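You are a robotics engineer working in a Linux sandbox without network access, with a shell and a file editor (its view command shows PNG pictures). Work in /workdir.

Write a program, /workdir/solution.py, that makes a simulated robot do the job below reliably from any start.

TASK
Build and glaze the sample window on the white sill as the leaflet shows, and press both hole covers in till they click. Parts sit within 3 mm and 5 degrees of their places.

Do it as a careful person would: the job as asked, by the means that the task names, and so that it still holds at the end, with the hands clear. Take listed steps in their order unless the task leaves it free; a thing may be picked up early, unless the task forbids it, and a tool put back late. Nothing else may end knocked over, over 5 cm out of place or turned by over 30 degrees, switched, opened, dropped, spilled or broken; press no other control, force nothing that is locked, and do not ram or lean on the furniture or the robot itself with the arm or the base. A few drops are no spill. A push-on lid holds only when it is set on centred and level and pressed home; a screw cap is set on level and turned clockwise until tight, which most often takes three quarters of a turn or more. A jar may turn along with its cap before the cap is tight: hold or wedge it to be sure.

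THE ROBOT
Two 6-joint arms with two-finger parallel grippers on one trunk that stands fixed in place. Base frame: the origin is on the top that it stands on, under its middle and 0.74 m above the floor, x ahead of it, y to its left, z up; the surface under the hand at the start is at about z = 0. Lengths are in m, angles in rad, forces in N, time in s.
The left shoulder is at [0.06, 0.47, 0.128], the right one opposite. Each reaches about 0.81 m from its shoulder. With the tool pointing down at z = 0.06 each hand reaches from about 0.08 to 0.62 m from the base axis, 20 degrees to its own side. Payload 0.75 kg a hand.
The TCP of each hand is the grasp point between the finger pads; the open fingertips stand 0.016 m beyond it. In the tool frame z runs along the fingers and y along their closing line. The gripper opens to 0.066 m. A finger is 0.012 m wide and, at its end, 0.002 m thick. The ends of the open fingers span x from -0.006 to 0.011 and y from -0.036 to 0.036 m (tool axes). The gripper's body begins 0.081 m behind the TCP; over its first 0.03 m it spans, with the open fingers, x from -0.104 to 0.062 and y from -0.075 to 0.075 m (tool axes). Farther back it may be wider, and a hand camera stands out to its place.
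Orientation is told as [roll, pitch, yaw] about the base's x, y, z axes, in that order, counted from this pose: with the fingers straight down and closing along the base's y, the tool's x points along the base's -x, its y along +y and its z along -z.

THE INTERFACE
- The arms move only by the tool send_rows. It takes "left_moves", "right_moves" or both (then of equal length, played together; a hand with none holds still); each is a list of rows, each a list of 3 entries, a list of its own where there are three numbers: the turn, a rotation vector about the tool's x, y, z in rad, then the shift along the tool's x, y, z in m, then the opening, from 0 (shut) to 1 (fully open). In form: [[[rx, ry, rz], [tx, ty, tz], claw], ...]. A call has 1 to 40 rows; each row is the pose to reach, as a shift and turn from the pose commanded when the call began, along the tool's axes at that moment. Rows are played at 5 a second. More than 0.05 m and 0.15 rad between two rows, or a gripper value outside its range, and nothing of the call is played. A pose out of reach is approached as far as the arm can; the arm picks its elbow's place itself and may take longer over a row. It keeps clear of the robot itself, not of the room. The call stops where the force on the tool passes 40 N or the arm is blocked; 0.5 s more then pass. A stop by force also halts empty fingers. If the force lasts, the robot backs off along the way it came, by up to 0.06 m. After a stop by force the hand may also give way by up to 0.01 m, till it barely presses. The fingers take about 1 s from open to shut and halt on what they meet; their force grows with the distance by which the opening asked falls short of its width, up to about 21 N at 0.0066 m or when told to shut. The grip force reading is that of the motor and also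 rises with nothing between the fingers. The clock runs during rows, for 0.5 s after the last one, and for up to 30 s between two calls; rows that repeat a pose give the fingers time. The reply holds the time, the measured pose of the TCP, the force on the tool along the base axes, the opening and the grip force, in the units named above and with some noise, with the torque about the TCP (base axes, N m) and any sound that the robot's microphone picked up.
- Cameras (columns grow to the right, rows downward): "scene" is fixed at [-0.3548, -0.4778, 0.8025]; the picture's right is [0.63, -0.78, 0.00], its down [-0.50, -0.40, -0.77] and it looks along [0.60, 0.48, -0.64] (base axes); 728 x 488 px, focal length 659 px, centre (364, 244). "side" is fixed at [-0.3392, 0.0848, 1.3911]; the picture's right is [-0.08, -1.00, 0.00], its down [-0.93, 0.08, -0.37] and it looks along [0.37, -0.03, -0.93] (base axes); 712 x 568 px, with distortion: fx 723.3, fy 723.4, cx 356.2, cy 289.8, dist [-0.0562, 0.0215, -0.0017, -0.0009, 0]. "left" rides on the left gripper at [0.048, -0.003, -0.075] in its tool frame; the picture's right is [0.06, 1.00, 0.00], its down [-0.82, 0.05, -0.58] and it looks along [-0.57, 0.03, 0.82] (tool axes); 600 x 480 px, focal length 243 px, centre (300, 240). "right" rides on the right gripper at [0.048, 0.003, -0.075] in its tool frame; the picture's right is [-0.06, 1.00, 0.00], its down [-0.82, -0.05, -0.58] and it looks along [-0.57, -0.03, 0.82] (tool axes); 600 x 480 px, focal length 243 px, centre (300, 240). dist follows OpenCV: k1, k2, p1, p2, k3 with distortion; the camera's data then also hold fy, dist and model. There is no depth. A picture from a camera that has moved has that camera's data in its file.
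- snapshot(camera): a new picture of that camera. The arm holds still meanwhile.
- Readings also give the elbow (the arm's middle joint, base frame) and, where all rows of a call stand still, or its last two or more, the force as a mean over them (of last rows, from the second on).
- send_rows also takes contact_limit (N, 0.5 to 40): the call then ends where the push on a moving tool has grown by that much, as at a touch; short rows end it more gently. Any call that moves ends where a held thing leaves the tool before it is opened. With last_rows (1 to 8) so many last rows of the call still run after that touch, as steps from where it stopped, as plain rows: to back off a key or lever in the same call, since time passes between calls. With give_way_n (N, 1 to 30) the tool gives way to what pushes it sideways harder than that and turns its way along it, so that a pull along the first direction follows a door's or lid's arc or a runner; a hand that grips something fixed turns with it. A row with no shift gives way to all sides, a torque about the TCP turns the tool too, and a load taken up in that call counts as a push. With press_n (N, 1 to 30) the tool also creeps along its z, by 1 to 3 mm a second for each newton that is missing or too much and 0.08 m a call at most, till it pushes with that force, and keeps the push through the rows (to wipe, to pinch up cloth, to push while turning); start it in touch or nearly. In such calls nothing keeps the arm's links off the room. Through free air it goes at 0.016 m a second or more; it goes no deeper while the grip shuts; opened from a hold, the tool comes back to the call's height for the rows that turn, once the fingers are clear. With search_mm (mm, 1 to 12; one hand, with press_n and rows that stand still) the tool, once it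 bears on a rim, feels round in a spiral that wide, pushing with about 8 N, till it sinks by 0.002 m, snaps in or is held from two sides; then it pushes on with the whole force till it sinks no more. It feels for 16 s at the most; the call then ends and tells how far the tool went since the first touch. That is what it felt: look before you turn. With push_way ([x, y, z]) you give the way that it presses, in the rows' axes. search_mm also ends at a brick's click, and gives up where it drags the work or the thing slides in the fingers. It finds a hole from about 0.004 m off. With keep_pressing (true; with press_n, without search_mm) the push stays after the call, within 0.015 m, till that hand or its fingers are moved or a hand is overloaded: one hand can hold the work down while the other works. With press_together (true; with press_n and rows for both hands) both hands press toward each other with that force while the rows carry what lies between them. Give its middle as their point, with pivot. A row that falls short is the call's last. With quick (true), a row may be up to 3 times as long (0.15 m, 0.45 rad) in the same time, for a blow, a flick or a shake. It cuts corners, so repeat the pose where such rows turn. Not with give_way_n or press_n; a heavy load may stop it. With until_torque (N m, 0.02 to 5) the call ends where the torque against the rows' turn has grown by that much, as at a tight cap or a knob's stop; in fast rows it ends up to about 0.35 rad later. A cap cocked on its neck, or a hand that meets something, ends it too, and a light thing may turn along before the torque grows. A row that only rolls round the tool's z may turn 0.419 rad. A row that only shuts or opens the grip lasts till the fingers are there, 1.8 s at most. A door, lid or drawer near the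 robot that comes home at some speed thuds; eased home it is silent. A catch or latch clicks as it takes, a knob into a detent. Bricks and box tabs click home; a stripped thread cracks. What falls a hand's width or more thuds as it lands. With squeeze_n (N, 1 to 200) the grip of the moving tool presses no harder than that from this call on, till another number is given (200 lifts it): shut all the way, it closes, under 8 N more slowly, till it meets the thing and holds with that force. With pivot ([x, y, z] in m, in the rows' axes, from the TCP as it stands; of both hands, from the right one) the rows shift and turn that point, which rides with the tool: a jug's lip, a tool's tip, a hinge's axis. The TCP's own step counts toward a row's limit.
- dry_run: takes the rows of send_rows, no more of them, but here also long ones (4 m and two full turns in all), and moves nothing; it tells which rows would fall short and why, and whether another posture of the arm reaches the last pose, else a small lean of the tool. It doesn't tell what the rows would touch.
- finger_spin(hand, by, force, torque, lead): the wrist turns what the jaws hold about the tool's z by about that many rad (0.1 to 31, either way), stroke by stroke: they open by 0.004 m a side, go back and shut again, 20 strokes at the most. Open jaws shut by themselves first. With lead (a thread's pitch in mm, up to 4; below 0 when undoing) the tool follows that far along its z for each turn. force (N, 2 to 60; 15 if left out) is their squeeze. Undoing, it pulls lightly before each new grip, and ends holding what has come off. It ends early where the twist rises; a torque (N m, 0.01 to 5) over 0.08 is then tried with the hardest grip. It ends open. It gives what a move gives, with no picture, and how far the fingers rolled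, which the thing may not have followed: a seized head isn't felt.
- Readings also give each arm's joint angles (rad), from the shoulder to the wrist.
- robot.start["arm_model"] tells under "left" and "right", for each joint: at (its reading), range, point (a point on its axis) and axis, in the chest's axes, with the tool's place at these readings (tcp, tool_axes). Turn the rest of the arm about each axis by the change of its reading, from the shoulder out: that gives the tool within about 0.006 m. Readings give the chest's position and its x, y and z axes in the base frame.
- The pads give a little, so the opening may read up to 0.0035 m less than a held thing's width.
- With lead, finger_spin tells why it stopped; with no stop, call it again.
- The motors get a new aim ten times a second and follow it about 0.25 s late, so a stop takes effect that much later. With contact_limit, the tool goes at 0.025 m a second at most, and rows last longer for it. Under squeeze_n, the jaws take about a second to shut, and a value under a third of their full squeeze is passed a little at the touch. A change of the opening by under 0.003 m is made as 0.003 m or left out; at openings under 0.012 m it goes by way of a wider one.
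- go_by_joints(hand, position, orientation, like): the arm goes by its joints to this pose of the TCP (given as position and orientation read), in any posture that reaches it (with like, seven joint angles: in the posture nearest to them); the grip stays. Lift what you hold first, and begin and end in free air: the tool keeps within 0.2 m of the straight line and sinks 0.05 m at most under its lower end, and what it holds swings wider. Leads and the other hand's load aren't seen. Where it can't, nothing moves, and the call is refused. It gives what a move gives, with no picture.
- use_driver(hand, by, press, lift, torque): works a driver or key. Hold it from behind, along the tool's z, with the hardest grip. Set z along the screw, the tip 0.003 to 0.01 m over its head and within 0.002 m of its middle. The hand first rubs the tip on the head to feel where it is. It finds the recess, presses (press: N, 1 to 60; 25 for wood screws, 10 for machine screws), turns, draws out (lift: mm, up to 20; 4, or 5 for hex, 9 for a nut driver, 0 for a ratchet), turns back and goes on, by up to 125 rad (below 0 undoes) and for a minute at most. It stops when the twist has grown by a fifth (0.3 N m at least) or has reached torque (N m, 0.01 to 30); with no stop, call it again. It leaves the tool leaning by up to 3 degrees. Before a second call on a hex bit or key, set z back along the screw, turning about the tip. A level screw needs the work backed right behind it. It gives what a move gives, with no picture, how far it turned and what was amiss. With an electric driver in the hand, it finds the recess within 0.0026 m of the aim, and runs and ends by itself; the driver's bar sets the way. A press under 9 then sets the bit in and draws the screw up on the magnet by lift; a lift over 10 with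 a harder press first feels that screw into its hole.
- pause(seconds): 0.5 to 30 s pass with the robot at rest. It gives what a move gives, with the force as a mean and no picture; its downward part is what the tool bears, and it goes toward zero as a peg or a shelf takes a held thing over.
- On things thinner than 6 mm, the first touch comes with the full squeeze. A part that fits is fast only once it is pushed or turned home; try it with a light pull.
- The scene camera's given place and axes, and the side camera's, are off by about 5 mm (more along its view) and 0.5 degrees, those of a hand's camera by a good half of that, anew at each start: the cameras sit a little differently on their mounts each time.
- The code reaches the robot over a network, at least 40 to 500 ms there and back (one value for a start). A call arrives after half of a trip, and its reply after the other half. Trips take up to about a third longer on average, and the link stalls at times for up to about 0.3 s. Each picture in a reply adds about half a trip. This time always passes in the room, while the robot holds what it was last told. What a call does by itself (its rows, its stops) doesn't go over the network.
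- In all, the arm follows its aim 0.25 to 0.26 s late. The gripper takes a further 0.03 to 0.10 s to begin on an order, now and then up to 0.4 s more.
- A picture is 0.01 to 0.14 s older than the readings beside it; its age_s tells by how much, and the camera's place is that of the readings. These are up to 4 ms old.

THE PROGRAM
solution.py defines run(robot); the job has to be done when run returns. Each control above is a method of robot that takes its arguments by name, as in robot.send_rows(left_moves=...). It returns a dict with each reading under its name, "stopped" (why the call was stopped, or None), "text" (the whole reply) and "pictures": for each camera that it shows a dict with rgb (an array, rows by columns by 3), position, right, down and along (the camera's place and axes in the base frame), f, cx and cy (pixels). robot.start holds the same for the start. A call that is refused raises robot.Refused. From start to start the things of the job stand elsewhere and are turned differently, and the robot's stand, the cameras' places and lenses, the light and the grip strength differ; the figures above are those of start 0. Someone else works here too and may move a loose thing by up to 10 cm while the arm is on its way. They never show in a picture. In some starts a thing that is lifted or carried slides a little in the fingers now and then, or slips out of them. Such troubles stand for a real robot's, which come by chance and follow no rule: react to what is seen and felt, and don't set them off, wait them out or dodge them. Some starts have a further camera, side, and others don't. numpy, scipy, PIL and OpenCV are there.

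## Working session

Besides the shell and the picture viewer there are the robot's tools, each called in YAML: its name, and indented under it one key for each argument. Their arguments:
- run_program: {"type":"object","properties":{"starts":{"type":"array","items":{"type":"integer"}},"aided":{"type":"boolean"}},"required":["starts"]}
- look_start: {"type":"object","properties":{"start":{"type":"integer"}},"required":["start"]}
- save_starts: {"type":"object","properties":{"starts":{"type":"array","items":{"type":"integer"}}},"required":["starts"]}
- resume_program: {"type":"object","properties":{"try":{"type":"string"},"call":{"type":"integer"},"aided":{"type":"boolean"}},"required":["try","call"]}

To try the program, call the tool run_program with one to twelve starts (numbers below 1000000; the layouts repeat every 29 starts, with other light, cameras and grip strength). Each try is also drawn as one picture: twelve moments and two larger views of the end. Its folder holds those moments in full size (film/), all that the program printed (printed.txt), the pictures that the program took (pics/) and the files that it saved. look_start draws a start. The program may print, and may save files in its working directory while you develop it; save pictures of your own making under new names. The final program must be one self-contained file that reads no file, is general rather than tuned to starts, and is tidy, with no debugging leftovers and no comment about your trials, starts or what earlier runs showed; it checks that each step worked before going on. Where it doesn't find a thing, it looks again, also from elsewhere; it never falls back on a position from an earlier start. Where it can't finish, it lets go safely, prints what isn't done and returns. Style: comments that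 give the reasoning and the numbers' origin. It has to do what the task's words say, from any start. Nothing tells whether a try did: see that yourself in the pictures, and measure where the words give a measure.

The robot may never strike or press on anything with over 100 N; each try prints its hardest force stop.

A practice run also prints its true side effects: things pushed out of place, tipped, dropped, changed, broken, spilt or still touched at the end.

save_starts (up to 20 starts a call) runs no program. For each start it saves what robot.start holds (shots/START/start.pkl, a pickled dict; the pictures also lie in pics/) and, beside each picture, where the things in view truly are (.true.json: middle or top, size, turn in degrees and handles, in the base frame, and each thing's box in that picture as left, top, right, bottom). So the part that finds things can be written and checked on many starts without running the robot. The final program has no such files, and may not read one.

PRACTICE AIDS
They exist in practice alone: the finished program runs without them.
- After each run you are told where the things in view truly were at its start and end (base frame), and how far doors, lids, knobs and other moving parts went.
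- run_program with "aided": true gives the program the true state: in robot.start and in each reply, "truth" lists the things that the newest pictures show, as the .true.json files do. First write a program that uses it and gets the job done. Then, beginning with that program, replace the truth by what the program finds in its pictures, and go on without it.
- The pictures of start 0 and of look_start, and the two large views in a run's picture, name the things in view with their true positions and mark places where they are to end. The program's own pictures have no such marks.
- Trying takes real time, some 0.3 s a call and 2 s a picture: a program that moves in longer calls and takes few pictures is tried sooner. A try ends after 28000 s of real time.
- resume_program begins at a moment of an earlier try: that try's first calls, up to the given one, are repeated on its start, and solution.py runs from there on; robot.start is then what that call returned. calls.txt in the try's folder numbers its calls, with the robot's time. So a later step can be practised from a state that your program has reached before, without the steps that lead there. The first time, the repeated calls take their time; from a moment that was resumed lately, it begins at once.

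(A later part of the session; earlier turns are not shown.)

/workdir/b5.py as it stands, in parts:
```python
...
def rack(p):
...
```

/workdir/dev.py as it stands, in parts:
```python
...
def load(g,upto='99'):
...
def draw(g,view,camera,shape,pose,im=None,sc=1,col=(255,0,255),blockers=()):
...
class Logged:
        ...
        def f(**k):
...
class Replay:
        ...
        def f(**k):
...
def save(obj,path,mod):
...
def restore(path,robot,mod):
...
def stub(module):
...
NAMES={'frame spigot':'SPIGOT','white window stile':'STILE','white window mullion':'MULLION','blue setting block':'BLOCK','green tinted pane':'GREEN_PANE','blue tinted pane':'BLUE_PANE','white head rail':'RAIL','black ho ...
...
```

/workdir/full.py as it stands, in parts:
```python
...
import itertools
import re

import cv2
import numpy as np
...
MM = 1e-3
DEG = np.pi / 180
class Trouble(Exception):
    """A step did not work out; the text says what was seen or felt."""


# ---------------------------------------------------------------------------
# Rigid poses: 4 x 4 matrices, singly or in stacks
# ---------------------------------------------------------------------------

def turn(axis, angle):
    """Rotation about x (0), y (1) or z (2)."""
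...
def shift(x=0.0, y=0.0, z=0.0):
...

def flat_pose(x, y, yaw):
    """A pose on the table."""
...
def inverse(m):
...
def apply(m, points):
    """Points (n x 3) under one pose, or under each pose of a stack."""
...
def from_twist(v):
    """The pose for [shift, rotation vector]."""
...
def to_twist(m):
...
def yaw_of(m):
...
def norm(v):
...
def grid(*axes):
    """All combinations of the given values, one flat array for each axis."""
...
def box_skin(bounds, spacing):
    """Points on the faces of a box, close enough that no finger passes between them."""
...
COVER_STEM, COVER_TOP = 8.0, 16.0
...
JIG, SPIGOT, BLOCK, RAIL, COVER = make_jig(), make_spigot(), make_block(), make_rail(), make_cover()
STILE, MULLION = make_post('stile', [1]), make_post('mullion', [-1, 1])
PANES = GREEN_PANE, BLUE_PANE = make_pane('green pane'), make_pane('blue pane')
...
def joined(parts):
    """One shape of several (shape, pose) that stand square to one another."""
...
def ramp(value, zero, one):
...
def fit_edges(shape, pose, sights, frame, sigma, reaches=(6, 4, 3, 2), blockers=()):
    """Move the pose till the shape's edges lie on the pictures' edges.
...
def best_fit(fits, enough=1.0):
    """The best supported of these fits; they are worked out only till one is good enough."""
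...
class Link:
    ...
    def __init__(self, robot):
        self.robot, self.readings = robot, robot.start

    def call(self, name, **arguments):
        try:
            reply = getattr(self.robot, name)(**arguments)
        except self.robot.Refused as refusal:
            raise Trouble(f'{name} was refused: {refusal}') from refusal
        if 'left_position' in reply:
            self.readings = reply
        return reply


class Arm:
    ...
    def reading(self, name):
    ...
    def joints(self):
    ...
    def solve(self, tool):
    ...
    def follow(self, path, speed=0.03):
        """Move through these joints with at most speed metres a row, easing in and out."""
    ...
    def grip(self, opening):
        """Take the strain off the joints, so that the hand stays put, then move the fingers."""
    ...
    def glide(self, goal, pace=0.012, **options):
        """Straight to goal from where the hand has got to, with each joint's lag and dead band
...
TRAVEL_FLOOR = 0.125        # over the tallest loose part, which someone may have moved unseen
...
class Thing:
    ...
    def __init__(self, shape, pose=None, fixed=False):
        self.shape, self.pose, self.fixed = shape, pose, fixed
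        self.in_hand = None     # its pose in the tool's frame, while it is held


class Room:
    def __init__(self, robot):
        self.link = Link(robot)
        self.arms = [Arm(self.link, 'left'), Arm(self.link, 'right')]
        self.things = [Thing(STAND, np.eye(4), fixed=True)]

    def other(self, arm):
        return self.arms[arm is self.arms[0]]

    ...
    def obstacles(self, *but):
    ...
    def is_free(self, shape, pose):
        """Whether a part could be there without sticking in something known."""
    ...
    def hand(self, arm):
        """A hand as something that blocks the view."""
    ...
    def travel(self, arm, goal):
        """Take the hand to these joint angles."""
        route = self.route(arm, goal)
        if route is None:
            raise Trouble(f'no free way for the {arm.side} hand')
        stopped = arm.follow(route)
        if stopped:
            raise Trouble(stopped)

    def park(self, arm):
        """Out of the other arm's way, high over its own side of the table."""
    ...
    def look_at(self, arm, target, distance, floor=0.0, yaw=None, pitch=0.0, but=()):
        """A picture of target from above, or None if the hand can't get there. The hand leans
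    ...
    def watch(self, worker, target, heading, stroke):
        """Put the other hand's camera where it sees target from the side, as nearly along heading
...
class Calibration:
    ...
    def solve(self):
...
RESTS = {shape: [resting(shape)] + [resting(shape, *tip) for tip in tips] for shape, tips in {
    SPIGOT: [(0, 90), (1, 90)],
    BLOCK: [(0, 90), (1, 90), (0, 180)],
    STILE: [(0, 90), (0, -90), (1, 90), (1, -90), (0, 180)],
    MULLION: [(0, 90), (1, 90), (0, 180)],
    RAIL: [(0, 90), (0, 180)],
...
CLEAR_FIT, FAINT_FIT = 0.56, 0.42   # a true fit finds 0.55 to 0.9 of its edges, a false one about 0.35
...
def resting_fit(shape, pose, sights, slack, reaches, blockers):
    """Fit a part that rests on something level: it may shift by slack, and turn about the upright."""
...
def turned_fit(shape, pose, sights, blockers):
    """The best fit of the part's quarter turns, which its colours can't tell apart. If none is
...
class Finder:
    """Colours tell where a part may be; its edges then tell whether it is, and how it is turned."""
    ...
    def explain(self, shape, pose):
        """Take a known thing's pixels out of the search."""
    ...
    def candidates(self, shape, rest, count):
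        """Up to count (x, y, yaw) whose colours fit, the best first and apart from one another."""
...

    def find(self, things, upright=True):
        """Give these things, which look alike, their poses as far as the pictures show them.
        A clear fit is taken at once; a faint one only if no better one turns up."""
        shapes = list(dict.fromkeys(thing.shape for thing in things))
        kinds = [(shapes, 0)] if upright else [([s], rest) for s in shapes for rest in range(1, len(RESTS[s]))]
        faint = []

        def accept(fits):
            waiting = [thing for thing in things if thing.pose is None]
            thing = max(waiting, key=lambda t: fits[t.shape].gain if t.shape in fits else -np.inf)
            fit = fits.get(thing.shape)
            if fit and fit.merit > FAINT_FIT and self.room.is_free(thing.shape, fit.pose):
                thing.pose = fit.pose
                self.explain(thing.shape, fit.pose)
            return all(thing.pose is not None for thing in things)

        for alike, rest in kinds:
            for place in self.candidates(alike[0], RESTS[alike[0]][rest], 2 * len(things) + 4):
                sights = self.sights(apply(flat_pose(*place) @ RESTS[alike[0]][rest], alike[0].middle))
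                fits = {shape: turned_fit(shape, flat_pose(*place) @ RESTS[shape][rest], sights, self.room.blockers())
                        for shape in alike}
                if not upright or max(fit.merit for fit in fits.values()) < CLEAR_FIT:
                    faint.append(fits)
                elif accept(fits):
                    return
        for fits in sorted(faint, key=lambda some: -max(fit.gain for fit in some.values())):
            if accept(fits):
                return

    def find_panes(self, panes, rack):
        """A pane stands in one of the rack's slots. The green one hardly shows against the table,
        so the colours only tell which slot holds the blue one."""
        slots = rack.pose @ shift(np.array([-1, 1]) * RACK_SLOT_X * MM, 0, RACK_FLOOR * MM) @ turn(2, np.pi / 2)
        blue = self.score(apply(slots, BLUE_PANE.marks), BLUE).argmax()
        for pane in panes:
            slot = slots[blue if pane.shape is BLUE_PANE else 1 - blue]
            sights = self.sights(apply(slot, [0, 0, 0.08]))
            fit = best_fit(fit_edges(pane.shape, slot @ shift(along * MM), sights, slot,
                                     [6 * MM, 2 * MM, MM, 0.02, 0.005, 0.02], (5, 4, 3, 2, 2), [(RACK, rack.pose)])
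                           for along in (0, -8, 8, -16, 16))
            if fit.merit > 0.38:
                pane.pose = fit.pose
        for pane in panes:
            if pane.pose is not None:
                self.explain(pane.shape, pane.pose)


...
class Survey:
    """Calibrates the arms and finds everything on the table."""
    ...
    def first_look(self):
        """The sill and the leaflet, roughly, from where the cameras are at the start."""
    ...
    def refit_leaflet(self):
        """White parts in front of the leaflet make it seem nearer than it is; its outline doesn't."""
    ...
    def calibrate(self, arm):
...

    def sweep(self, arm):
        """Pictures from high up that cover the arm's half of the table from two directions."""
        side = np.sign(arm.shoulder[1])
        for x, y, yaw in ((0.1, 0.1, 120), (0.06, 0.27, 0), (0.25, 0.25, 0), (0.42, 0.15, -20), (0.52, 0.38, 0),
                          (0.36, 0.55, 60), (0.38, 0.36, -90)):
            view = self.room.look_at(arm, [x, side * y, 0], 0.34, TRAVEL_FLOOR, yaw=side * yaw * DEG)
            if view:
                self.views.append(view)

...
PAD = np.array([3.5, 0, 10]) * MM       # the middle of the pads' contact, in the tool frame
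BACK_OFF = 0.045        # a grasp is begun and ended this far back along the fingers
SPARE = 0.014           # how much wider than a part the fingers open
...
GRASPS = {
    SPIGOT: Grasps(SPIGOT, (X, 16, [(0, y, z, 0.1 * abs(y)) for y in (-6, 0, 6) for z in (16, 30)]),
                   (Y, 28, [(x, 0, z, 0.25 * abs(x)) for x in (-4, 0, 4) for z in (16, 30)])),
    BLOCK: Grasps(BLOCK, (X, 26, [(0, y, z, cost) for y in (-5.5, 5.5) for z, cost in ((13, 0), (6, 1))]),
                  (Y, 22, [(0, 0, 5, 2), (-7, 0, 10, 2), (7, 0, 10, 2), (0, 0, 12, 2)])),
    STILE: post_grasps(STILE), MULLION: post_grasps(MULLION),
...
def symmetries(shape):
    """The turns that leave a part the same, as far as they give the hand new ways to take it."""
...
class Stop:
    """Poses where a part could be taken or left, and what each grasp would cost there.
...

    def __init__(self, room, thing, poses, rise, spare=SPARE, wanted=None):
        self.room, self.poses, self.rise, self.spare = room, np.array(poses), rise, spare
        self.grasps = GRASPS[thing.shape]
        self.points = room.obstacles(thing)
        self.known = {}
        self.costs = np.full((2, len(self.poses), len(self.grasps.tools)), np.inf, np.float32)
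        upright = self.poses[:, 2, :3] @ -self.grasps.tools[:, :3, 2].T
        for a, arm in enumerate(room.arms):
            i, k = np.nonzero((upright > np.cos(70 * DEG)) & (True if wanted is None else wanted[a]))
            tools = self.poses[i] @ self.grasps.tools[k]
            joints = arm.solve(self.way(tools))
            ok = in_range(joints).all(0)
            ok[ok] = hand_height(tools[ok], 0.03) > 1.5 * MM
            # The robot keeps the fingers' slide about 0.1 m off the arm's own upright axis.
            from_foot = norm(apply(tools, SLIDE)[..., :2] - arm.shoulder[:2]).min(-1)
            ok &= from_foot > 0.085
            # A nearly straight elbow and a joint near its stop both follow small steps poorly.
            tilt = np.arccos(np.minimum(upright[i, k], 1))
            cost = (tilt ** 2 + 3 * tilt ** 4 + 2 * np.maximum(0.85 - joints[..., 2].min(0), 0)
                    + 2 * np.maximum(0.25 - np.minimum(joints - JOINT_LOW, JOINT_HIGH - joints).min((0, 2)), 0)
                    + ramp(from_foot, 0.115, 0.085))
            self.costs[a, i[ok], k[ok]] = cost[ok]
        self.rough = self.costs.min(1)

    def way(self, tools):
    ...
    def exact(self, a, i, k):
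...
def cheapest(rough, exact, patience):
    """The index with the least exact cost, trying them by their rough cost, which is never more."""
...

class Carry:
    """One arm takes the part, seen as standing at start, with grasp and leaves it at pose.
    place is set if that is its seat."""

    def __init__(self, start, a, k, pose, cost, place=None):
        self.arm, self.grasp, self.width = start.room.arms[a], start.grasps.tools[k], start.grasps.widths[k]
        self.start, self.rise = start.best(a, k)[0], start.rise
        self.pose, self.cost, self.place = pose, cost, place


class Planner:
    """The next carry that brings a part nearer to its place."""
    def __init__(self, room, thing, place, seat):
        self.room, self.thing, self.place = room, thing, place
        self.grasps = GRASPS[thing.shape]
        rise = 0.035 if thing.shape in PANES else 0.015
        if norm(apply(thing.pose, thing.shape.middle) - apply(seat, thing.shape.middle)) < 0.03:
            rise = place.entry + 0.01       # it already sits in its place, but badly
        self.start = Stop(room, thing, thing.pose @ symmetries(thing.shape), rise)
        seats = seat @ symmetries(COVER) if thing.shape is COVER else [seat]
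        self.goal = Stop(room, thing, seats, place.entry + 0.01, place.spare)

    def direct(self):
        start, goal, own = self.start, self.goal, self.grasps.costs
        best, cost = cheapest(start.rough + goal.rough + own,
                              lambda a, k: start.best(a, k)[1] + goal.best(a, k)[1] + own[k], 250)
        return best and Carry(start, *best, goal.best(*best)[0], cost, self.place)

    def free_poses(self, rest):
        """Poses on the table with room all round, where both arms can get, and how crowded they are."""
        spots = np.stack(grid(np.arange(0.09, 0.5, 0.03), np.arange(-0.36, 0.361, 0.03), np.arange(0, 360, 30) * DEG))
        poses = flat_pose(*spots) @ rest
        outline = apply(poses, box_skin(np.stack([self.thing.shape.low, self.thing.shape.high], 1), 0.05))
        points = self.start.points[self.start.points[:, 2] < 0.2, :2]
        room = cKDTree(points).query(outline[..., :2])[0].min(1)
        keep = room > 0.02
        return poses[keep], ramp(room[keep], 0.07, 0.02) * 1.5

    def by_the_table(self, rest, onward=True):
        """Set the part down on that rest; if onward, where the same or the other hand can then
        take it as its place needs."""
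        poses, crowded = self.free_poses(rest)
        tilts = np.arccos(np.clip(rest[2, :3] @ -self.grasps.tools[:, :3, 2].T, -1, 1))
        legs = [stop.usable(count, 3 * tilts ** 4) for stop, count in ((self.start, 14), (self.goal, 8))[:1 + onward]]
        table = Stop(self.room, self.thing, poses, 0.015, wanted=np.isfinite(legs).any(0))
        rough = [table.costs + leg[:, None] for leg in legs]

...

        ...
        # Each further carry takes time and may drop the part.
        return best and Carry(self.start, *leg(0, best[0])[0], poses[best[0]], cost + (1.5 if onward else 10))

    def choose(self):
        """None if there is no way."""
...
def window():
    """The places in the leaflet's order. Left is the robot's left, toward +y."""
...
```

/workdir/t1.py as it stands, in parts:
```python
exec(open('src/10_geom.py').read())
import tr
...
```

```bash
cd /workdir; python - <<'E'
p='src/40_arm.py'; s=open(p).read()
s=s.replace('''        self.robot, self.readings = robot, robot.start
''','''        self.robot, self.readings = robot, robot.start
        self.clicks = 0     # how many have been heard so far
''').replace('''            self.readings = reply
''','''            self.readings = reply
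        self.clicks += bool(re.search('snap|click', str(reply.get('heard'))))
''')
open(p,'w').write(s)

p='src/50_room.py'; s=open(p).read()
s=s.replace('''        self.in_hand = None     # its pose in the tool's frame, while it is held
''','''        self.in_hand = None     # its pose in the tool's frame, while it is held
        self.last_seen = None   # where to look for it, once it is lost
        self.failed = []        # the arms and tool poses with which taking it went wrong

    def middle(self):
        return apply(self.pose, self.shape.middle)

    def lose(self):
        if self.pose is not None:
            self.last_seen, self.pose = self.middle(), None
''')
s=s.replace('''        stopped = arm.follow(route)
        if stopped:
            raise Trouble(stopped)
''','''        path = np.array([arm.joints(), *route])
        stopped = arm.follow(route)
        if stopped and re.search('force|blocked', stopped):
            # The way it came is the only one known to be free.
            fine = np.vstack([np.linspace(a, b, int(np.abs(b - a).max() / 0.03) + 2) for a, b in zip(path, path[1:])])
            at = norm(fine - arm.joints()).argmin()
            arm.follow(fine[max(at - 8, 0):at + 1][::-1])
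        if stopped and (stopped != 'out of reach' or np.abs(arm.joints() - goal).max() > 0.05):
            raise Trouble(stopped)
''')
open(p,'w').write(s)

p='src/65_find.py'; s=open(p).read()
a=s.index("    def find(self"); b=s.index("    def find_panes(")
s=s[:a]+'''    def find(self, things, upright=True):
        """Give these things, which look alike, their poses as far as the pictures show them.
        A clear fit of an upright part is taken at once; others only if no better one turns up."""
        shapes = list(dict.fromkeys(thing.shape for thing in things))
        kinds = [(shapes, 0)] + [([s], rest) for s in shapes for rest in range(1, len(RESTS[s])) if not upright]
        taken, faint = [], []

        def gain(thing, fits):
            return fits[thing.shape].gain if thing.shape in fits else -1e3

        def accept(fits):
            shape = max(fits, key=lambda s: fits[s].gain)
            if len(taken) == len(things) or fits[shape].merit < FAINT_FIT:
                return
            if self.room.is_free(shape, fits[shape].pose):
                taken.append(fits)
                self.explain(shape, fits[shape].pose)
                # From one side the mullion looks like a stile, so the best share-out decides.
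                order = max(itertools.permutations(things), key=lambda order: sum(map(gain, order, taken)))
                for thing, own in itertools.zip_longest(order, taken):
                    thing.pose = own[thing.shape].pose if own and thing.shape in own else None

        for alike, rest in kinds:
            for place in self.candidates(alike[0], RESTS[alike[0]][rest], 2 * len(things) + 4 * upright):
                sights = self.sights(apply(flat_pose(*place) @ RESTS[alike[0]][rest], alike[0].middle))
                fits = {shape: turned_fit(shape, flat_pose(*place) @ RESTS[shape][rest], sights, self.room.blockers())
                        for shape in alike}
                if upright and max(fit.merit for fit in fits.values()) > CLEAR_FIT:
                    accept(fits)
                else:
                    faint.append(fits)
                if len(taken) == len(things):
                    return
        for fits in sorted(faint, key=lambda some: -max(fit.gain for fit in some.values())):
            accept(fits)

'''+s[b:]
open(p,'w').write(s)

p='src/70_survey.py'; s=open(p).read()
a=s.index("    def sweep(self")
s=s[:a]+'''    def sweep(self, arm, turned=0, distance=0.34):
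        """Pictures from high up that cover the arm's half of the table from two directions."""
        side = np.sign(arm.shoulder[1])
        views = [self.room.look_at(arm, [x, side * y, 0], distance, TRAVEL_FLOOR, yaw=side * (yaw + turned) * DEG)
                 for x, y, yaw in ((0.1, 0.1, 120), (0.06, 0.27, 0), (0.25, 0.25, 0), (0.42, 0.15, -20),
                                   (0.52, 0.38, 0), (0.36, 0.55, 60), (0.38, 0.36, -90))]
        return list(filter(None, views))

    def look_round(self, arm, point, turned):
        """Pictures of the table round point, from three sides."""
        views = [self.room.look_at(arm, [*point[:2], 0], 0.27, TRAVEL_FLOOR, yaw=(yaw + turned) * DEG,
                                   but=self.room.things) for yaw in (-120, 0, 120)]
        return list(filter(None, views))

    def missing(self, *shapes):
        return [part for part in self.parts if part.pose is None and (not shapes or part.shape in shapes)]

    def search(self, views, upright=True):
        """Look for the missing parts in these pictures, the large ones first: a small part's
        colours also fit inside a large one."""
        finder = Finder(self.room, views)
        if self.rack.pose is None:
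            finder.find([self.rack])
        if self.missing(*PANES) and self.rack.pose is not None:
            finder.find_panes(self.missing(*PANES), self.rack)
        if self.tray.pose is None:
            finder.find([self.tray])
        for shapes in ([RAIL], [STILE, MULLION], [BLOCK], [SPIGOT], [COVER]):
            if self.missing(*shapes):
                finder.find(self.missing(*shapes), upright)

    def run(self):
        self.first_look()
        for arm in self.room.arms:
            self.room.park(self.room.other(arm))
            self.calibrate(arm)
            self.views += self.sweep(arm)
        self.refit_leaflet()
        self.search(self.views)
        self.views = []

    def find_missing(self):
        """Look again for what was not found, was moved or has fallen: round where it was last
        seen, then there with the other hand, then over the whole table from new directions."""
        room, views = self.room, []
        for effort in range(4):
            if not self.missing():
                return
            spots = [part.last_seen for part in self.missing() if part.last_seen is not None]
            if effort < 2 and spots:
                arm = sorted(room.arms, key=lambda a: norm((a.shoulder - spots[0])[:2]))[effort]
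                room.park(room.other(arm))
                views += self.look_round(arm, spots[0], 60 * effort)
            elif effort >= 2:
                for arm in room.arms:
                    room.park(room.other(arm))
                    views += self.sweep(arm, turned=(90, -60)[effort - 2], distance=0.3)
            if views:
                self.search(views, upright=not spots)
        if self.missing():
            raise Hopeless(f'the {self.missing()[0].shape.name} is nowhere to be seen')
'''
open(p,'w').write(s)

p='src/10_geom.py'; s=open(p).read()
s=s.replace('''felt."""

''','''felt."""


class Hopeless(Exception):
    """There is no point in trying again."""

''',1)
open(p,'w').write(s)

p='src/80_plan.py'; s=open(p).read()
s=s.replace('''    def __init__(self, room, thing, poses, rise, spare=SPARE, wanted=None):
        self.room, self.poses, self.rise, self.spare = room, np.array(poses), rise, spare
        self.grasps = GRASPS[thing.shape]
''','''    def __init__(self, room, thing, grasps, poses, rise, spare=SPARE, wanted=None, failed=()):
        self.room, self.grasps, self.poses, self.rise, self.spare = room, grasps, np.array(poses), rise, spare
''').replace('''            self.costs[a, i[ok], k[ok]] = cost[ok]
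''','''            for tool in [tool for by, tool in failed if by is arm]:
                cost += 2 * ramp((tools[:, :3, :3] * tool[:3, :3]).sum((1, 2)), 2.7, 3)      # within 30 degrees
            self.costs[a, i[ok], k[ok]] = cost[ok]
''')
s=s.replace('''    def __init__(self, start, a, k, pose, cost, place=None):
        self.arm, self.grasp, self.width = start.room.arms[a], start.grasps.tools[k], start.grasps.widths[k]
        self.start, self.rise = start.best(a, k)[0], start.rise
''','''    def __init__(self, planner, a, k, pose, cost, place=None):
        self.thing, self.arm = planner.thing, planner.room.arms[a]
        self.grasp, self.width = planner.grasps.tools[k], planner.grasps.widths[k]
        self.start, self.rise = planner.start.best(a, k)[0], planner.start.rise
''')
s=s.replace("Carry(start, *best","Carry(self, *best").replace("Carry(self.start, *leg","Carry(self, *leg")
s=s.replace("if norm(apply(thing.pose, thing.shape.middle) - apply(seat","if norm(thing.middle() - apply(seat")
s=s.replace("Stop(room, thing, thing.pose @ symmetries(thing.shape), rise)","Stop(room, thing, self.grasps, thing.pose @ symmetries(thing.shape), rise, failed=thing.failed)")
s=s.replace("Stop(room, thing, seats,","Stop(room, thing, self.grasps, seats,").replace("Stop(self.room, self.thing, poses,","Stop(self.room, self.thing, self.grasps, poses,")
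a=s.index("    def free_poses("); b=s.index("    def by_the_table(")
s=s[:a]+s[b:]
s=s.replace("self.free_poses(rest)","free_poses(self.room, self.thing, rest)")
s=s.replace('''class Carry:''','''def free_poses(room, thing, rest):
    """Poses on the table with room all round, where both arms can get, and what their crowding costs."""
    spots = grid(np.arange(0.09, 0.5, 0.03), np.arange(-0.36, 0.361, 0.03), np.arange(0, 360, 30) * DEG)
    poses = flat_pose(*spots) @ rest
    outline = apply(poses, box_skin(np.stack([thing.shape.low, thing.shape.high], 1), 0.05))
    points = room.obstacles(thing)
    gaps = cKDTree(points[points[:, 2] < 0.2, :2]).query(outline[..., :2])[0].min(1)
    return poses[gaps > 0.02], 1.5 * ramp(gaps[gaps > 0.02], 0.07, 0.02)


def resting_place(room, arm):
    """Where the hand can set down what it holds, the way it holds it now; None if nowhere."""
    thing, a = arm.holding, room.arms.index(arm)
    grasp = types.SimpleNamespace(tools=inverse(thing.in_hand)[None], widths=[arm.gap])
    for rest in RESTS[thing.shape]:
        poses, crowded = free_poses(room, thing, rest)
        table = Stop(room, thing, grasp, poses, 0.015)
        extra = crowded + 3 * norm(poses[:, :2, 3] - arm.pose()[:2, 3])
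        best, _ = cheapest(table.costs[a, :, 0] + extra, lambda i: table.exact(a, i, 0) + extra[i], 80)
        if best:
            return poses[best[0]]
    return None


class Carry:''')
open(p,'w').write(s)
p='src/10_geom.py'; s=open(p).read().replace("import re\n","import re\nimport types\n"); open(p,'w').write(s)
E
cat > src/90_hands.py <<'E'


# ---------------------------------------------------------------------------
# Taking, carrying and seating parts
# ---------------------------------------------------------------------------

TIPS = np.array([3.5, 0, 16.3]) * MM    # the middle of the shut fingertips, in the tool frame


def offset(pose, goal):
    """By how much pose misses goal: the shift of its origin and the turn, in the base's axes."""
    return np.r_[pose[:3, 3] - goal[:3, 3], to_twist(pose @ inverse(goal))[3:]]


def between_pads(in_hand, grasp):
    """The part's pose in the tool once the pads have centred it and turned it square to them."""
    twist = to_twist(shift(*-PAD) @ in_hand @ grasp @ shift(*PAD)) * [1, 0, 1, 0, 1, 0]
    return shift(*PAD) @ from_twist(twist) @ shift(*-PAD) @ inverse(grasp)


class Hands:
    def __init__(self, room, jig, places):
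        self.room, self.jig, self.places = room, jig, places

    def move(self, arm, goal, **options):
        stopped = arm.glide(goal, **options)
        if stopped:
            raise Trouble(stopped)

    def see_loose(self, view, thing, slack):
        """Correct a resting part's pose from a close picture."""
        sights, blockers = [(view, view.pose)], self.room.blockers(thing)
        if thing.shape in PANES:        # they are clear
            blockers = [(shape, pose) for shape, pose in blockers if shape not in PANES]
        reaches = (12, 8, 6, 4, 3, 2) if slack > 3 * MM else (6, 4, 3, 2)
        steps = np.array([[0, 0], [1, 0], [-1, 0], [0, 1], [0, -1]]) * slack
        fit = best_fit((resting_fit(thing.shape, shift(*step) @ thing.pose, sights, slack, reaches, blockers)
                        for step in steps), 0.65)
        if fit.merit < 0.45:
            thing.lose()
            raise Trouble(f'the {thing.shape.name} is not where it was')
        thing.pose = fit.pose

    def see_window(self, view, near):
        """The correction that brings this picture's arm into line with the sill, near that point."""
        room = self.room
        built = joined([(JIG, np.eye(4))] + [(p.shape, p.pose) for p in self.places if p.thing])
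        blockers = [(a.holding.shape, a.pose() @ a.holding.in_hand) for a in room.arms if a.holding]
        blockers.append(room.hand(room.other(view.arm)))
        fit = fit_edges(built, self.jig.pose, [(view, view.pose)], shift(*near),
                        [3 * MM, 3 * MM, 2 * MM, 0.01, 0.01, 0.01], (8, 6, 4, 3, 2), blockers)
        return self.jig.pose @ inverse(fit.pose) if fit.merit > 0.4 else np.eye(4)

    def sights(self, arm, near, watched):
        """New pictures with their cameras' poses, brought into line with the sill near that point.
        A watching hand sees what the working one can't: how far a long part, which that one's
        camera sees end on, sticks out each way."""
        views = [arm.look()] + [self.room.other(arm).look() for _ in range(watched)]
        return [(view, view.pose if near is None else self.see_window(view, near) @ view.pose) for view in views]

    def opaque(self, thing):
        return [(shape, pose) for shape, pose in self.room.blockers(thing) if shape not in PANES]

    def see_held(self, arm, near=None, watched=False):
        """Correct the pose of a part in the hand, where it may have slid or swung between the
        pads. Tells the correction for the arm near that point of the window."""
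        thing, sights = arm.holding, self.sights(arm, near, watched)
        tool = sights[0][1] @ inverse(arm.mount)
        pads = tool @ shift(*PAD)
        down, blockers = -pads[2, :3] * [1, 0, 1], self.opaque(thing)

        def fits(slides, swings):
            for slide, swing in itertools.product(slides, swings):
                start = pads @ shift(*down * slide * MM) @ turn(1, swing * DEG) @ shift(*-PAD) @ thing.in_hand
                yield fit_edges(thing.shape, start, sights, pads, [2 * MM, 0.5 * MM, 2 * MM, 0.02, 0.04, 0.02],
                                (10, 7, 5, 3, 2), blockers)

        fit = best_fit(fits((0, 5, 10, 15, 20, -5), [0]), 0.75)
        if fit.merit < 0.6:
            fit = best_fit([fit, *fits((0, 7, 14), (-6, 6, -13, 13, -22, 22))])
        if fit.merit < 0.4:
            raise Trouble(f'the {thing.shape.name} does not show in the hand as it should')
        thing.in_hand = inverse(tool) @ fit.pose
        return sights[0][1] @ inverse(sights[0][0].pose)

    def take(self, carry):
        """Tells whether the part was taken; it isn't if it stands otherwise than the plan supposed."""
        room, arm, thing = self.room, carry.arm, carry.thing
        thing.pose = carry.start
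        room.park(room.other(arm))
        arm.opening = carry.width + SPARE
        room.travel(arm, arm.solve(thing.pose @ carry.grasp @ shift(z=-BACK_OFF)))
        self.see_loose(arm.look(), thing, 6 * MM)
        if thing.shape is COVER and abs(thing.pose[2, 2]) > 0.9:    # round, so its turn means nothing
            thing.pose = shift(*(thing.pose - carry.start)[:3, 3]) @ carry.start
        moved = offset(thing.pose, carry.start)
        if norm(moved[:3]) > 8 * MM or norm(moved[3:]) > 8 * DEG:
            return False
        for back in (0.024, 0.01, 0.0):
            self.move(arm, thing.pose @ carry.grasp @ shift(z=-back))
        self.see_loose(arm.look(), thing, 2 * MM)
        arm.grip(0)
        # The pads give by up to 3.5 mm.
        if not -3.7 * MM < arm.gap - carry.width < 1.5 * MM:
            raise Trouble(f'the fingers did not close on the {thing.shape.name}')
        thing.in_hand, arm.holding = between_pads(inverse(arm.pose()) @ thing.pose, carry.grasp), thing
        self.move(arm, shift(z=carry.rise) @ arm.pose())
        return True

    def let_go(self, arm, spare):
        thing = arm.holding
        thing.pose = arm.pose() @ thing.in_hand
        arm.grip(arm.gap + MM + spare)
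        arm.holding = thing.in_hand = None
        self.move(arm, arm.pose() @ shift(z=-BACK_OFF), pace=0.008)

    def over(self, arm, pose, height):
        """The tool's pose that has the held part at that height over pose."""
        return shift(z=height) @ pose @ inverse(arm.holding.in_hand)

    def set_down(self, arm, pose):
        thing = arm.holding
        self.room.travel(arm, arm.solve(self.over(arm, pose, 0.035)))
        self.see_held(arm)
        for height in (0.018, 0.008):
            self.move(arm, self.over(arm, pose, height))
        self.move(arm, self.over(arm, pose, -0.001), pace=0.005, free=False)
        self.let_go(arm, SPARE)
        thing.pose = min(symmetries(thing.shape)[:1] @ pose[None], key=lambda p: 0)
        self.see_loose(arm.look(), thing, 4 * MM)

    def seat(self, arm, seat, place):
        """Lower the held part into its place, looking again at each stage: the arm's errors
        change with its posture, and the part may slide in the fingers at any time."""
        room, thing, entry = self.room, arm.holding, place.entry
        rim = apply(seat, [0, 0, entry])
        room.travel(arm, arm.solve(self.over(arm, seat, entry + 0.03)))
        watched = place.watched and room.watch(arm, rim, yaw_of(self.jig.pose), entry + 0.03)
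        pose = seat     # the seat as this arm has to aim for it

        def look():
            nonlocal pose
            pose = inverse(self.see_held(arm, rim, watched)) @ seat
            return offset(arm.pose() @ thing.in_hand, pose)

        def lower(height, **options):
            self.move(arm, self.over(arm, pose, height), **options)

        def is_in(height):
            miss = look()
            return miss[2] < height and norm(miss[:2]) < 3 * MM and norm(miss[3:5]) < 3 * DEG

        def insert():
            lower(entry + 0.013)
            look()
            lower(entry + 0.005)
            if entry > 0.01:
                lower(entry - 0.006, pace=0.006, free=False)
                if not is_in(entry - 0.003):
                    return False
            if entry > 0.02:
                lower(0.016, pace=0.008, free=False)
                look()
            for push in (0.002, 0.005):
                lower(-push, pace=0.005, free=False)
                if is_in(2 * MM):
                    return True
            return False

        look()
        for _ in range(5):
            if insert():
                self.let_go(arm, place.spare)
                return self.check_seated(arm, thing, seat, place, watched)
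            height = offset(arm.pose() @ thing.in_hand, pose)[2]
            self.move(arm, shift(z=entry + 0.02 - height) @ arm.pose())
            look()
        raise Trouble(f'the {place.name} does not go in')

    def check_seated(self, arm, thing, seat, place, watched):
        sights = self.sights(arm, apply(seat, [0, 0, place.entry]), watched)
        frame = shift(*apply(seat, thing.shape.middle))
        fit = best_fit((fit_edges(thing.shape, shift(z=up * MM) @ seat, sights, frame,
                                  [0.5 * MM, 0.5 * MM, 2 * MM, 0.01, 0.01, 0.01], (6, 4, 3, 2), self.opaque(thing))
                        for up in (0, 4, 8)), 0.7)
        miss = offset(fit.pose, seat)
        if fit.merit < 0.4:
            thing.lose()
            raise Trouble(f'the {place.name} does not show in its place')
        thing.pose = fit.pose
        if norm(miss[:3]) > 2.7 * MM or norm(miss[3:5]) > 4 * DEG:
            raise Trouble(f'the {place.name} does not sit right')
        thing.pose, thing.fixed, place.thing = seat, True, thing

    def press(self, arm, place):
        """Push a cover home with the shut fingertips, a little harder each time, till it clicks.
        The soft arm presses with about 2 N for each millimetre that it is aimed too deep."""
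        link, top = self.room.link, apply(self.jig.pose @ place.pose, [0, 0, COVER_TOP * MM])
        arm.grip(0)
        top = apply(inverse(self.see_window(arm.look(), top)), top)
        tool = shift(*(top - apply(arm.pose(), TIPS))) @ arm.pose()
        for height in (0.02, 0.009):
            self.move(arm, shift(z=height) @ tool)
        for depth in np.arange(0, 0.03, 0.003):
            stopped = arm.glide(shift(z=-depth) @ tool, pace=0.005, free=False)
            place.clicked = link.clicks > place.clicks_before
            if stopped or place.clicked:
                break
        self.move(arm, shift(z=0.04) @ tool)
        if not place.clicked:
            raise Trouble(f'the {place.name} did not click')

    def recover(self, arm):
        """After a step went wrong: end with the hand empty and clear of what it worked on."""
        thing = arm.holding
        if thing and arm.gap < 3 * MM:
            thing.pose = arm.pose() @ thing.in_hand
            thing.lose()
            arm.holding = thing.in_hand = None
        elif thing:
            pose = resting_place(self.room, arm)
            if pose is not None:
                self.set_down(arm, pose)
        elif arm.opening == 0 and arm.gap > 3 * MM:
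            arm.grip(arm.gap + SPARE)
            arm.glide(arm.pose() @ shift(z=-BACK_OFF))
E
cat > src/95_job.py <<'E'


# ---------------------------------------------------------------------------
# The job
# ---------------------------------------------------------------------------

class Job:
    def __init__(self, robot):
        self.room = Room(robot)
        self.survey = Survey(self.room)
        self.places = window()
        self.hands = Hands(self.room, self.survey.jig, self.places)
        self.latest = None      # the part that was last taken

    def plan(self, place):
        """Like parts are shared out from left to right, as their places are."""
        seat = self.survey.jig.pose @ place.pose
        loose = [part for part in self.survey.parts if part.shape is place.shape and not part.fixed]
        for part in sorted(loose, key=lambda p: (p is not self.latest, -p.middle()[1])):
            carry = Planner(self.room, part, place, seat).choose()
            if carry:
                return carry
        raise Hopeless(f'no hand can bring the {place.name} to its place')

    def step(self, place):
        """One carry toward filling this place."""
        hands, room = self.hands, self.room
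        for arm in room.arms:
            hands.recover(arm)
        self.survey.find_missing()
        carry = self.plan(place)
        self.latest = carry.thing
        try:
            if not hands.take(carry):
                return
        except Trouble:
            carry.thing.failed.append((carry.arm, carry.start @ carry.grasp))
            raise
        carry.thing.failed.clear()
        if carry.place:
            place.clicks_before = room.link.clicks
            hands.seat(carry.arm, carry.pose, place)
            if place.shape is COVER:
                hands.press(carry.arm, place)
        else:
            hands.set_down(carry.arm, carry.pose)

    def fill(self, place):
        for _ in range(10):
            if place.thing:
                return
            try:
                self.step(place)
            except Trouble as trouble:
                print(f'{place.name}: {trouble}')
        if not place.thing:
            raise Hopeless(f'the {place.name} could not be seated')

    def finish(self):
        for arm in self.room.arms:
            try:
                self.hands.recover(arm)
                self.room.park(arm)
            except Trouble as trouble:
                print(f'The {arm.side} hand could not be put away: {trouble}')

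    def run(self):
        try:
            if self.survey.calibration is None:
                self.survey.run()
            for place in self.places:
                self.fill(place)
        except (Trouble, Hopeless) as trouble:
            print(f'Stopped: {trouble}')
        self.finish()
        undone = [place.name for place in self.places if not place.thing]
        print('Not done: ' + ', '.join(undone) if undone else 'The window is built and both covers have clicked.')


def run(robot):
    Job(robot).run()
E
sed -i 's/        thing.pose = min(symmetries(thing.shape)\[:1\] @ pose\[None\], key=lambda p: 0)/        thing.pose = pose/' src/90_hands.py
cat > spy.py <<'E'
# development prints and overlays, patched in from outside
import dev, full, numpy as np, cv2, time, sys
from full import *
S=np.array([1e3]*3+[1/DEG]*3); G={'pics':True,'quiet':0}
def f1(v): return '['+' '.join('%.1f'%x for x in v)+']'
def P(*a): print(*a,file=G['f'],flush=True)
def wrap(cls,name):
    old=getattr(cls,name)
    def deco(f): setattr(cls,name,lambda *a,**k:f(old,*a,**k))
    return deco
def install(robot,job):
    G['robot']=robot; G['job']=job; G['f']=open('spy.txt','w'); G['t0']=time.time()
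    N=lambda:G['robot'].n
    @wrap(Arm,'glide')
    def _(old,s,goal,*a,**k):
        point=s.holding.in_hand[:3,3] if s.holding else PAD; z=apply(s.pose(),point)[2]; r=old(s,goal,*a,**k)
        P('  %d %s dz %.1f miss %s rot %s Fz %.0f %s %s'%(N(),s.side[0],(apply(goal,point)[2]-z)*1e3,f1((apply(s.pose(),point)-apply(goal,point))*1e3),f1(to_twist(s.pose()@inverse(goal))[3:]/DEG),s.reading('contact_force')[2],sound(s),r or '')); return r
    @wrap(Arm,'follow')
    def _(old,s,path,*a,**k):
        r=old(s,path,*a,**k); P('  %d %s to %s %s %s'%(N(),s.side[0],(s.pose()[:3,3]*1e3).round(),sound(s),r or '')); return r
    @wrap(Arm,'grip')
    def _(old,s,*a,**k):
        p=apply(s.pose(),PAD); r=old(s,*a,**k); P('  %d grip %.1f -> %.1f moved %s %s'%(N(),s.opening*1e3,s.gap*1e3,f1((apply(s.pose(),PAD)-p)*1e3),sound(s))); return r
    @wrap(Arm,'look')
    def _(old,s):
        v=old(s); v.n=N(); return v
    @wrap(full,'fit_edges')
    def _(old,shape,pose,sights,frame,*a,**k):
        r=old(shape,pose,sights,frame,*a,**k)
        if not G['quiet']:
            d=G.setdefault('fits',{}); key=shape.name+(str(sights[0][0].n) if shape.name=='window' else '')
            if key not in d or r.merit>d[key][0].merit: d[key]=(r,shape,pose,sights,frame,a[2] if len(a)>2 else ())
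        return r
    def flush(tag,extra=''):
        ims={}; out=[]
        for r,shape,pose,sights,frame,bl in G.pop('fits',{}).values():
            out.append('%s %.2f/%.0f %s'%(shape.name[:6],r.support,r.found,f1((to_twist(inverse(frame)@r.pose@inverse(pose)@frame)*S)[:3 if shape.name=='window' else 6])))
            for v,c in sights:
                if hasattr(v,'n') and G['pics']: ims[v.n]=dev.draw(vars(full),v,c,shape,r.pose,ims.get(v.n),sc=2,blockers=bl,col=(0,255,255) if shape.name=='window' else (255,0,255))
        for n,im in ims.items(): cv2.imwrite('o%03d.jpg'%n,im,[1,80])
        P('  %d %s'%(N(),tag),' '.join(out),extra)
    for name in('see_loose','check_seated'):
        @wrap(Hands,name)
        def _(old,s,*a,name=name,**k):
            G.pop('fits',0)
            try: return old(s,*a,**k)
            finally: flush(name[-6:])
    @wrap(Hands,'see_held')
    def _(old,s,arm,near=None,*a,**k):
        G.pop('fits',0); x=''; before=arm.holding.in_hand
        try:
            r=old(s,arm,near,*a,**k); x='slid %s'%f1((to_twist(shift(*-PAD)@arm.holding.in_hand@inverse(before)@shift(*PAD))*S)[[0,2,4]])
            if near is not None and G.get('seat') is not None: x+=' AT '+f1(offset(r@arm.pose()@arm.holding.in_hand,G['seat'])*S)
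            return r
        finally: flush('held',x)
    @wrap(Hands,'seat')
    def _(old,s,arm,seat,place): G['seat']=seat; return old(s,arm,seat,place)
    for cls,name in((Survey,'search'),(Survey,'refit_leaflet'),(Calibration,'see_sill')):
        @wrap(cls,name)
        def _(old,s,*a,name=name,**k):
            G['quiet']+=1; was=[t for t in job.room.things if t.pose is None]; t0=time.time()
            try: r=old(s,*a,**k)
            finally: G['quiet']-=1
            if name=='search': P(N(),'search %d views %.0fs:'%(len(a[0]),time.time()-t0),'; '.join('%s %s'%(t.shape.name[:7],'MISSING' if t.pose is None else '%s up%.1f'%((t.middle()*1e3).round().astype(int),t.pose[2,2])) for t in was))
            if name=='see_sill' and not r: P(N(),'sill not seen')
            return r
    @wrap(Job,'plan')
    def _(old,s,place):
        t0=time.time(); c=old(s,place); tl=lambda p:np.sign(c.grasp[2,0])*np.arccos(-(p@c.grasp)[2,2].clip(-1,1))/DEG
        P(N(),'PLAN',place.name,c.arm.side,'from',(c.thing.middle()*1e3).round(),'tilt %.0f/%.0f w %.0f pad %s cost %.1f'%(tl(c.start),tl(c.pose),c.width*1e3,f1(apply(c.grasp,PAD)*1e3),c.cost),'direct' if c.place else (c.pose[:2,3]*1e3).round(),'(%.0fs, t=%.0f)'%(time.time()-t0,time.time()-G['t0'])); return c
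    @wrap(Job,'step')
    def _(old,s,place):
        if G.get('save',1): dev.save(s,'s%03d.pkl'%N(),full)
        try: return old(s,place)
        except Trouble as e: P(N(),'TROUBLE',e); tell(place.shape,True); raise
        finally:
            if place.thing: tell(place.shape,False,place)
def sound(arm):
    r=arm.link.readings; return 'heard=%s'%r['heard'] if r.get('heard') else ''
def tell(shape,all_,place=None):
    for t in G['robot'].truth or []:
        if getattr(full,dev.NAMES.get(t['name'],'STAND')) is shape and (all_ or norm(t['centre']-place.thing.middle())<.02):
            P('  truth',t['centre'],'yaw',t['yaw'],'tilt',t['tilt'],t['foot_top_z'])
E
cat > y1.py <<'E'
import spy,dev,full,sys,os,json
FROM=json.load(open('/workdir/from.json'))
def run(robot):
    if FROM:
        robot=dev.Logged(robot,n=int(FROM[-7:-4]),limit=2500,seconds=2400); job=dev.restore(FROM,robot,full)
    else:
        robot=dev.Logged(robot,limit=1500,seconds=2400); job=full.Job(robot)
    spy.install(robot,job)
    try: job.run()
    finally: sys.stdout.flush()
E
echo null > from.json; python -c "
import dev; dev.stub('y1')"; python -m pyflakes full.py 2>&1 | head; timeout 100 python p1.py 0; timeout 100 python g1.py 008_start27; df -h /workdir | tail -1
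```

```text
python3.13: No module named pyflakes
0 9s L15 L-7 R0 L0 L7 L0 L-14 R-14>L0 R15 R15 L0 L-14 L0 R0>L0 R0
27 7s 0  med [ 0.7 -0.1  0.8] leaf [ 0. -1.] tray [ 0.12 -0.25]
/dev/vda        252G  2.5G   79G   4% /
```

run_program:
  starts: [0,9]
  aided: true

```text
start 0: the program ran to its end; ended at 876 s after 570 calls; force stops 0; side effects: none; picture: runs/023_start0/film.png
truly, at the start (base frame, m): frame spigot middle [0.417, 0.017, 0.023], turned -64.0 degrees; white window stile middle [0.268, -0.239, 0.052], turned -155.0 degrees; frame spigot middle [0.034, 0.094, 0.023], turned 165.0 degrees; white window mullion middle [0.334, -0.336, 0.052], turned 20.0 degrees; frame spigot middle [0.357, -0.102, 0.023], turned -64.0 degrees; white window stile middle [0.355, -0.404, 0.052], turned -111.0 degrees; blue setting block middle [0.085, 0.094, 0.009], turned 15.0 degrees; blue setting block middle [0.122, 0.264, 0.009], turned -21.0 degrees; blue setting block middle [0.186, 0.384, 0.009], turned 89.0 degrees; blue setting block middle [0.369, 0.104, 0.009], turned -86.0 degrees; green tinted pane middle [0.321, 0.415, 0.055], turned -90.0 degrees; blue tinted pane middle [0.381, 0.415, 0.055], turned -90.0 degrees; white head rail middle [0.164, 0.041, 0.019], turned -92.0 degrees; black hole cover middle [0.502, -0.301, 0.008], turned 136.0 degrees; black hole cover middle [0.271, -0.403, 0.008], turned 27.0 degrees; leaflet middle [0.566, 0.071, 0.133], turned -90.0 degrees
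truly, at the end (base frame, m): frame spigot middle [0.291, 0.07, 0.043], turned -90.0 degrees; white window stile middle [0.291, 0.244, 0.092], turned -90.0 degrees; frame spigot middle [0.291, 0.248, 0.043], turned 90.0 degrees; white window mullion middle [0.291, 0.07, 0.092], turned -90.0 degrees; frame spigot middle [0.291, -0.108, 0.043], turned 90.0 degrees; white window stile middle [0.292, -0.104, 0.092], turned 90.0 degrees; blue setting block middle [0.291, -0.056, 0.044], turned 90.0 degrees; blue setting block middle [0.292, 0.121, 0.044], turned -90.0 degrees; blue setting block middle [0.292, 0.195, 0.044], turned -90.0 degrees; blue setting block middle [0.291, 0.018, 0.044], turned -90.0 degrees; green tinted pane middle [0.292, 0.158, 0.092], turned -90.0 degrees; blue tinted pane middle [0.292, -0.02, 0.092], turned 90.0 degrees; white head rail middle [0.292, 0.07, 0.148], turned -90.0 degrees; black hole cover middle [0.291, 0.248, 0.167], turned -101.0 degrees; black hole cover middle [0.292, -0.108, 0.167], turned 103.0 degrees
The window is built and both covers have clicked.

start 9: the program crashed; ended at 625 s after 551 calls; force stops 0; side effects: sw pane2 is still touched; picture: runs/023_start9/film.png
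truly, at the start (base frame, m): frame spigot middle [0.396, -0.092, 0.023], turned 174.0 degrees; white window stile middle [0.415, 0.012, 0.052], turned -16.0 degrees; frame spigot middle [0.225, -0.047, 0.023], turned -125.0 degrees; white window mullion middle [0.388, 0.2, 0.052], turned 5.0 degrees; frame spigot middle [0.041, -0.334, 0.023], turned -38.0 degrees; white window stile middle [0.335, -0.28, 0.052], turned -171.0 degrees; blue setting block middle [0.124, 0.334, 0.009], turned 99.0 degrees; blue setting block middle [0.177, 0.298, 0.009], turned 134.0 degrees; blue setting block middle [0.497, 0.375, 0.009], turned 123.0 degrees; blue setting block middle [0.099, 0.107, 0.009], turned -127.0 degrees; green tinted pane middle [0.321, 0.415, 0.055], turned -90.0 degrees; blue tinted pane middle [0.381, 0.415, 0.055], turned -90.0 degrees; white head rail middle [0.171, 0.07, 0.019], turned -89.0 degrees; black hole cover middle [0.278, -0.215, 0.008], turned -164.0 degrees; black hole cover middle [-0.002, -0.165, 0.008], turned 88.0 degrees; leaflet middle [0.565, 0.093, 0.133], turned -90.0 degrees
truly, at the end (base frame, m): frame spigot middle [0.291, 0.07, 0.043], turned -90.0 degrees; white window stile middle [0.29, 0.244, 0.092], turned -90.0 degrees; frame spigot middle [0.291, 0.248, 0.043], turned -90.0 degrees; white window mullion middle [0.291, 0.07, 0.092], turned 90.0 degrees; frame spigot middle [0.291, -0.108, 0.043], turned -90.0 degrees; white window stile middle [0.292, -0.103, 0.092], turned 90.0 degrees; blue setting block middle [0.291, 0.122, 0.044], turned -90.0 degrees; blue setting block middle [0.292, 0.018, 0.044], turned -90.0 degrees; blue setting block middle [0.291, 0.196, 0.044], turned 90.0 degrees; blue setting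 block middle [0.291, -0.056, 0.044], turned -90.0 degrees; green tinted pane middle [0.291, 0.159, 0.092], turned -90.0 degrees; blue tinted pane middle [0.295, -0.019, 0.211], turned -90.0 degrees; white head rail middle [0.171, 0.07, 0.019], turned -89.0 degrees; black hole cover middle [0.278, -0.215, 0.008], turned -164.0 degrees; black hole cover middle [-0.002, -0.165, 0.008], turned 88.0 degrees; leaflet middle [0.565, 0.093, 0.133], turned -90.0 degrees
blue pane: the blue pane does not go in
Traceback (most recent call last):
  File "/workdir/y1.py", line 9, in run
    try: job.run()
         ~~~~~~~^^
  File "/workdir/full.py", line 2124, in run
    self.fill(place)
    ~~~~~~~~~^^^^^^^
  File "/workdir/full.py", line 2105, in fill
    self.step(place)
    ~~~~~~~~~^^^^^^^
  File "/workdir/spy.py", line 9, in <lambda>
    def deco(f): setattr(cls,name,lambda *a,**k:f(old,*a,**k))
                                                ~^^^^^^^^^^^^
  File "/workdir/spy.py", line 74, in _
    try: return old(s,place)
                ~~~^^^^^^^^^
  File "/workdir/full.py", line 2081, in step
    hands.recover(arm)
    ~~~~~~~~~~~~~^^^^^
  File "/workdir/full.py", line 2047, in recover
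    pose = resting_place(self.room, arm)
  File "/workdir/full.py", line 1722, in resting_place
    for rest in RESTS[thing.shape]:
                ~~~~~^^^^^^^^^^^^^
KeyError: <full.Shape object at 0x7f9a61ae2a50>
```

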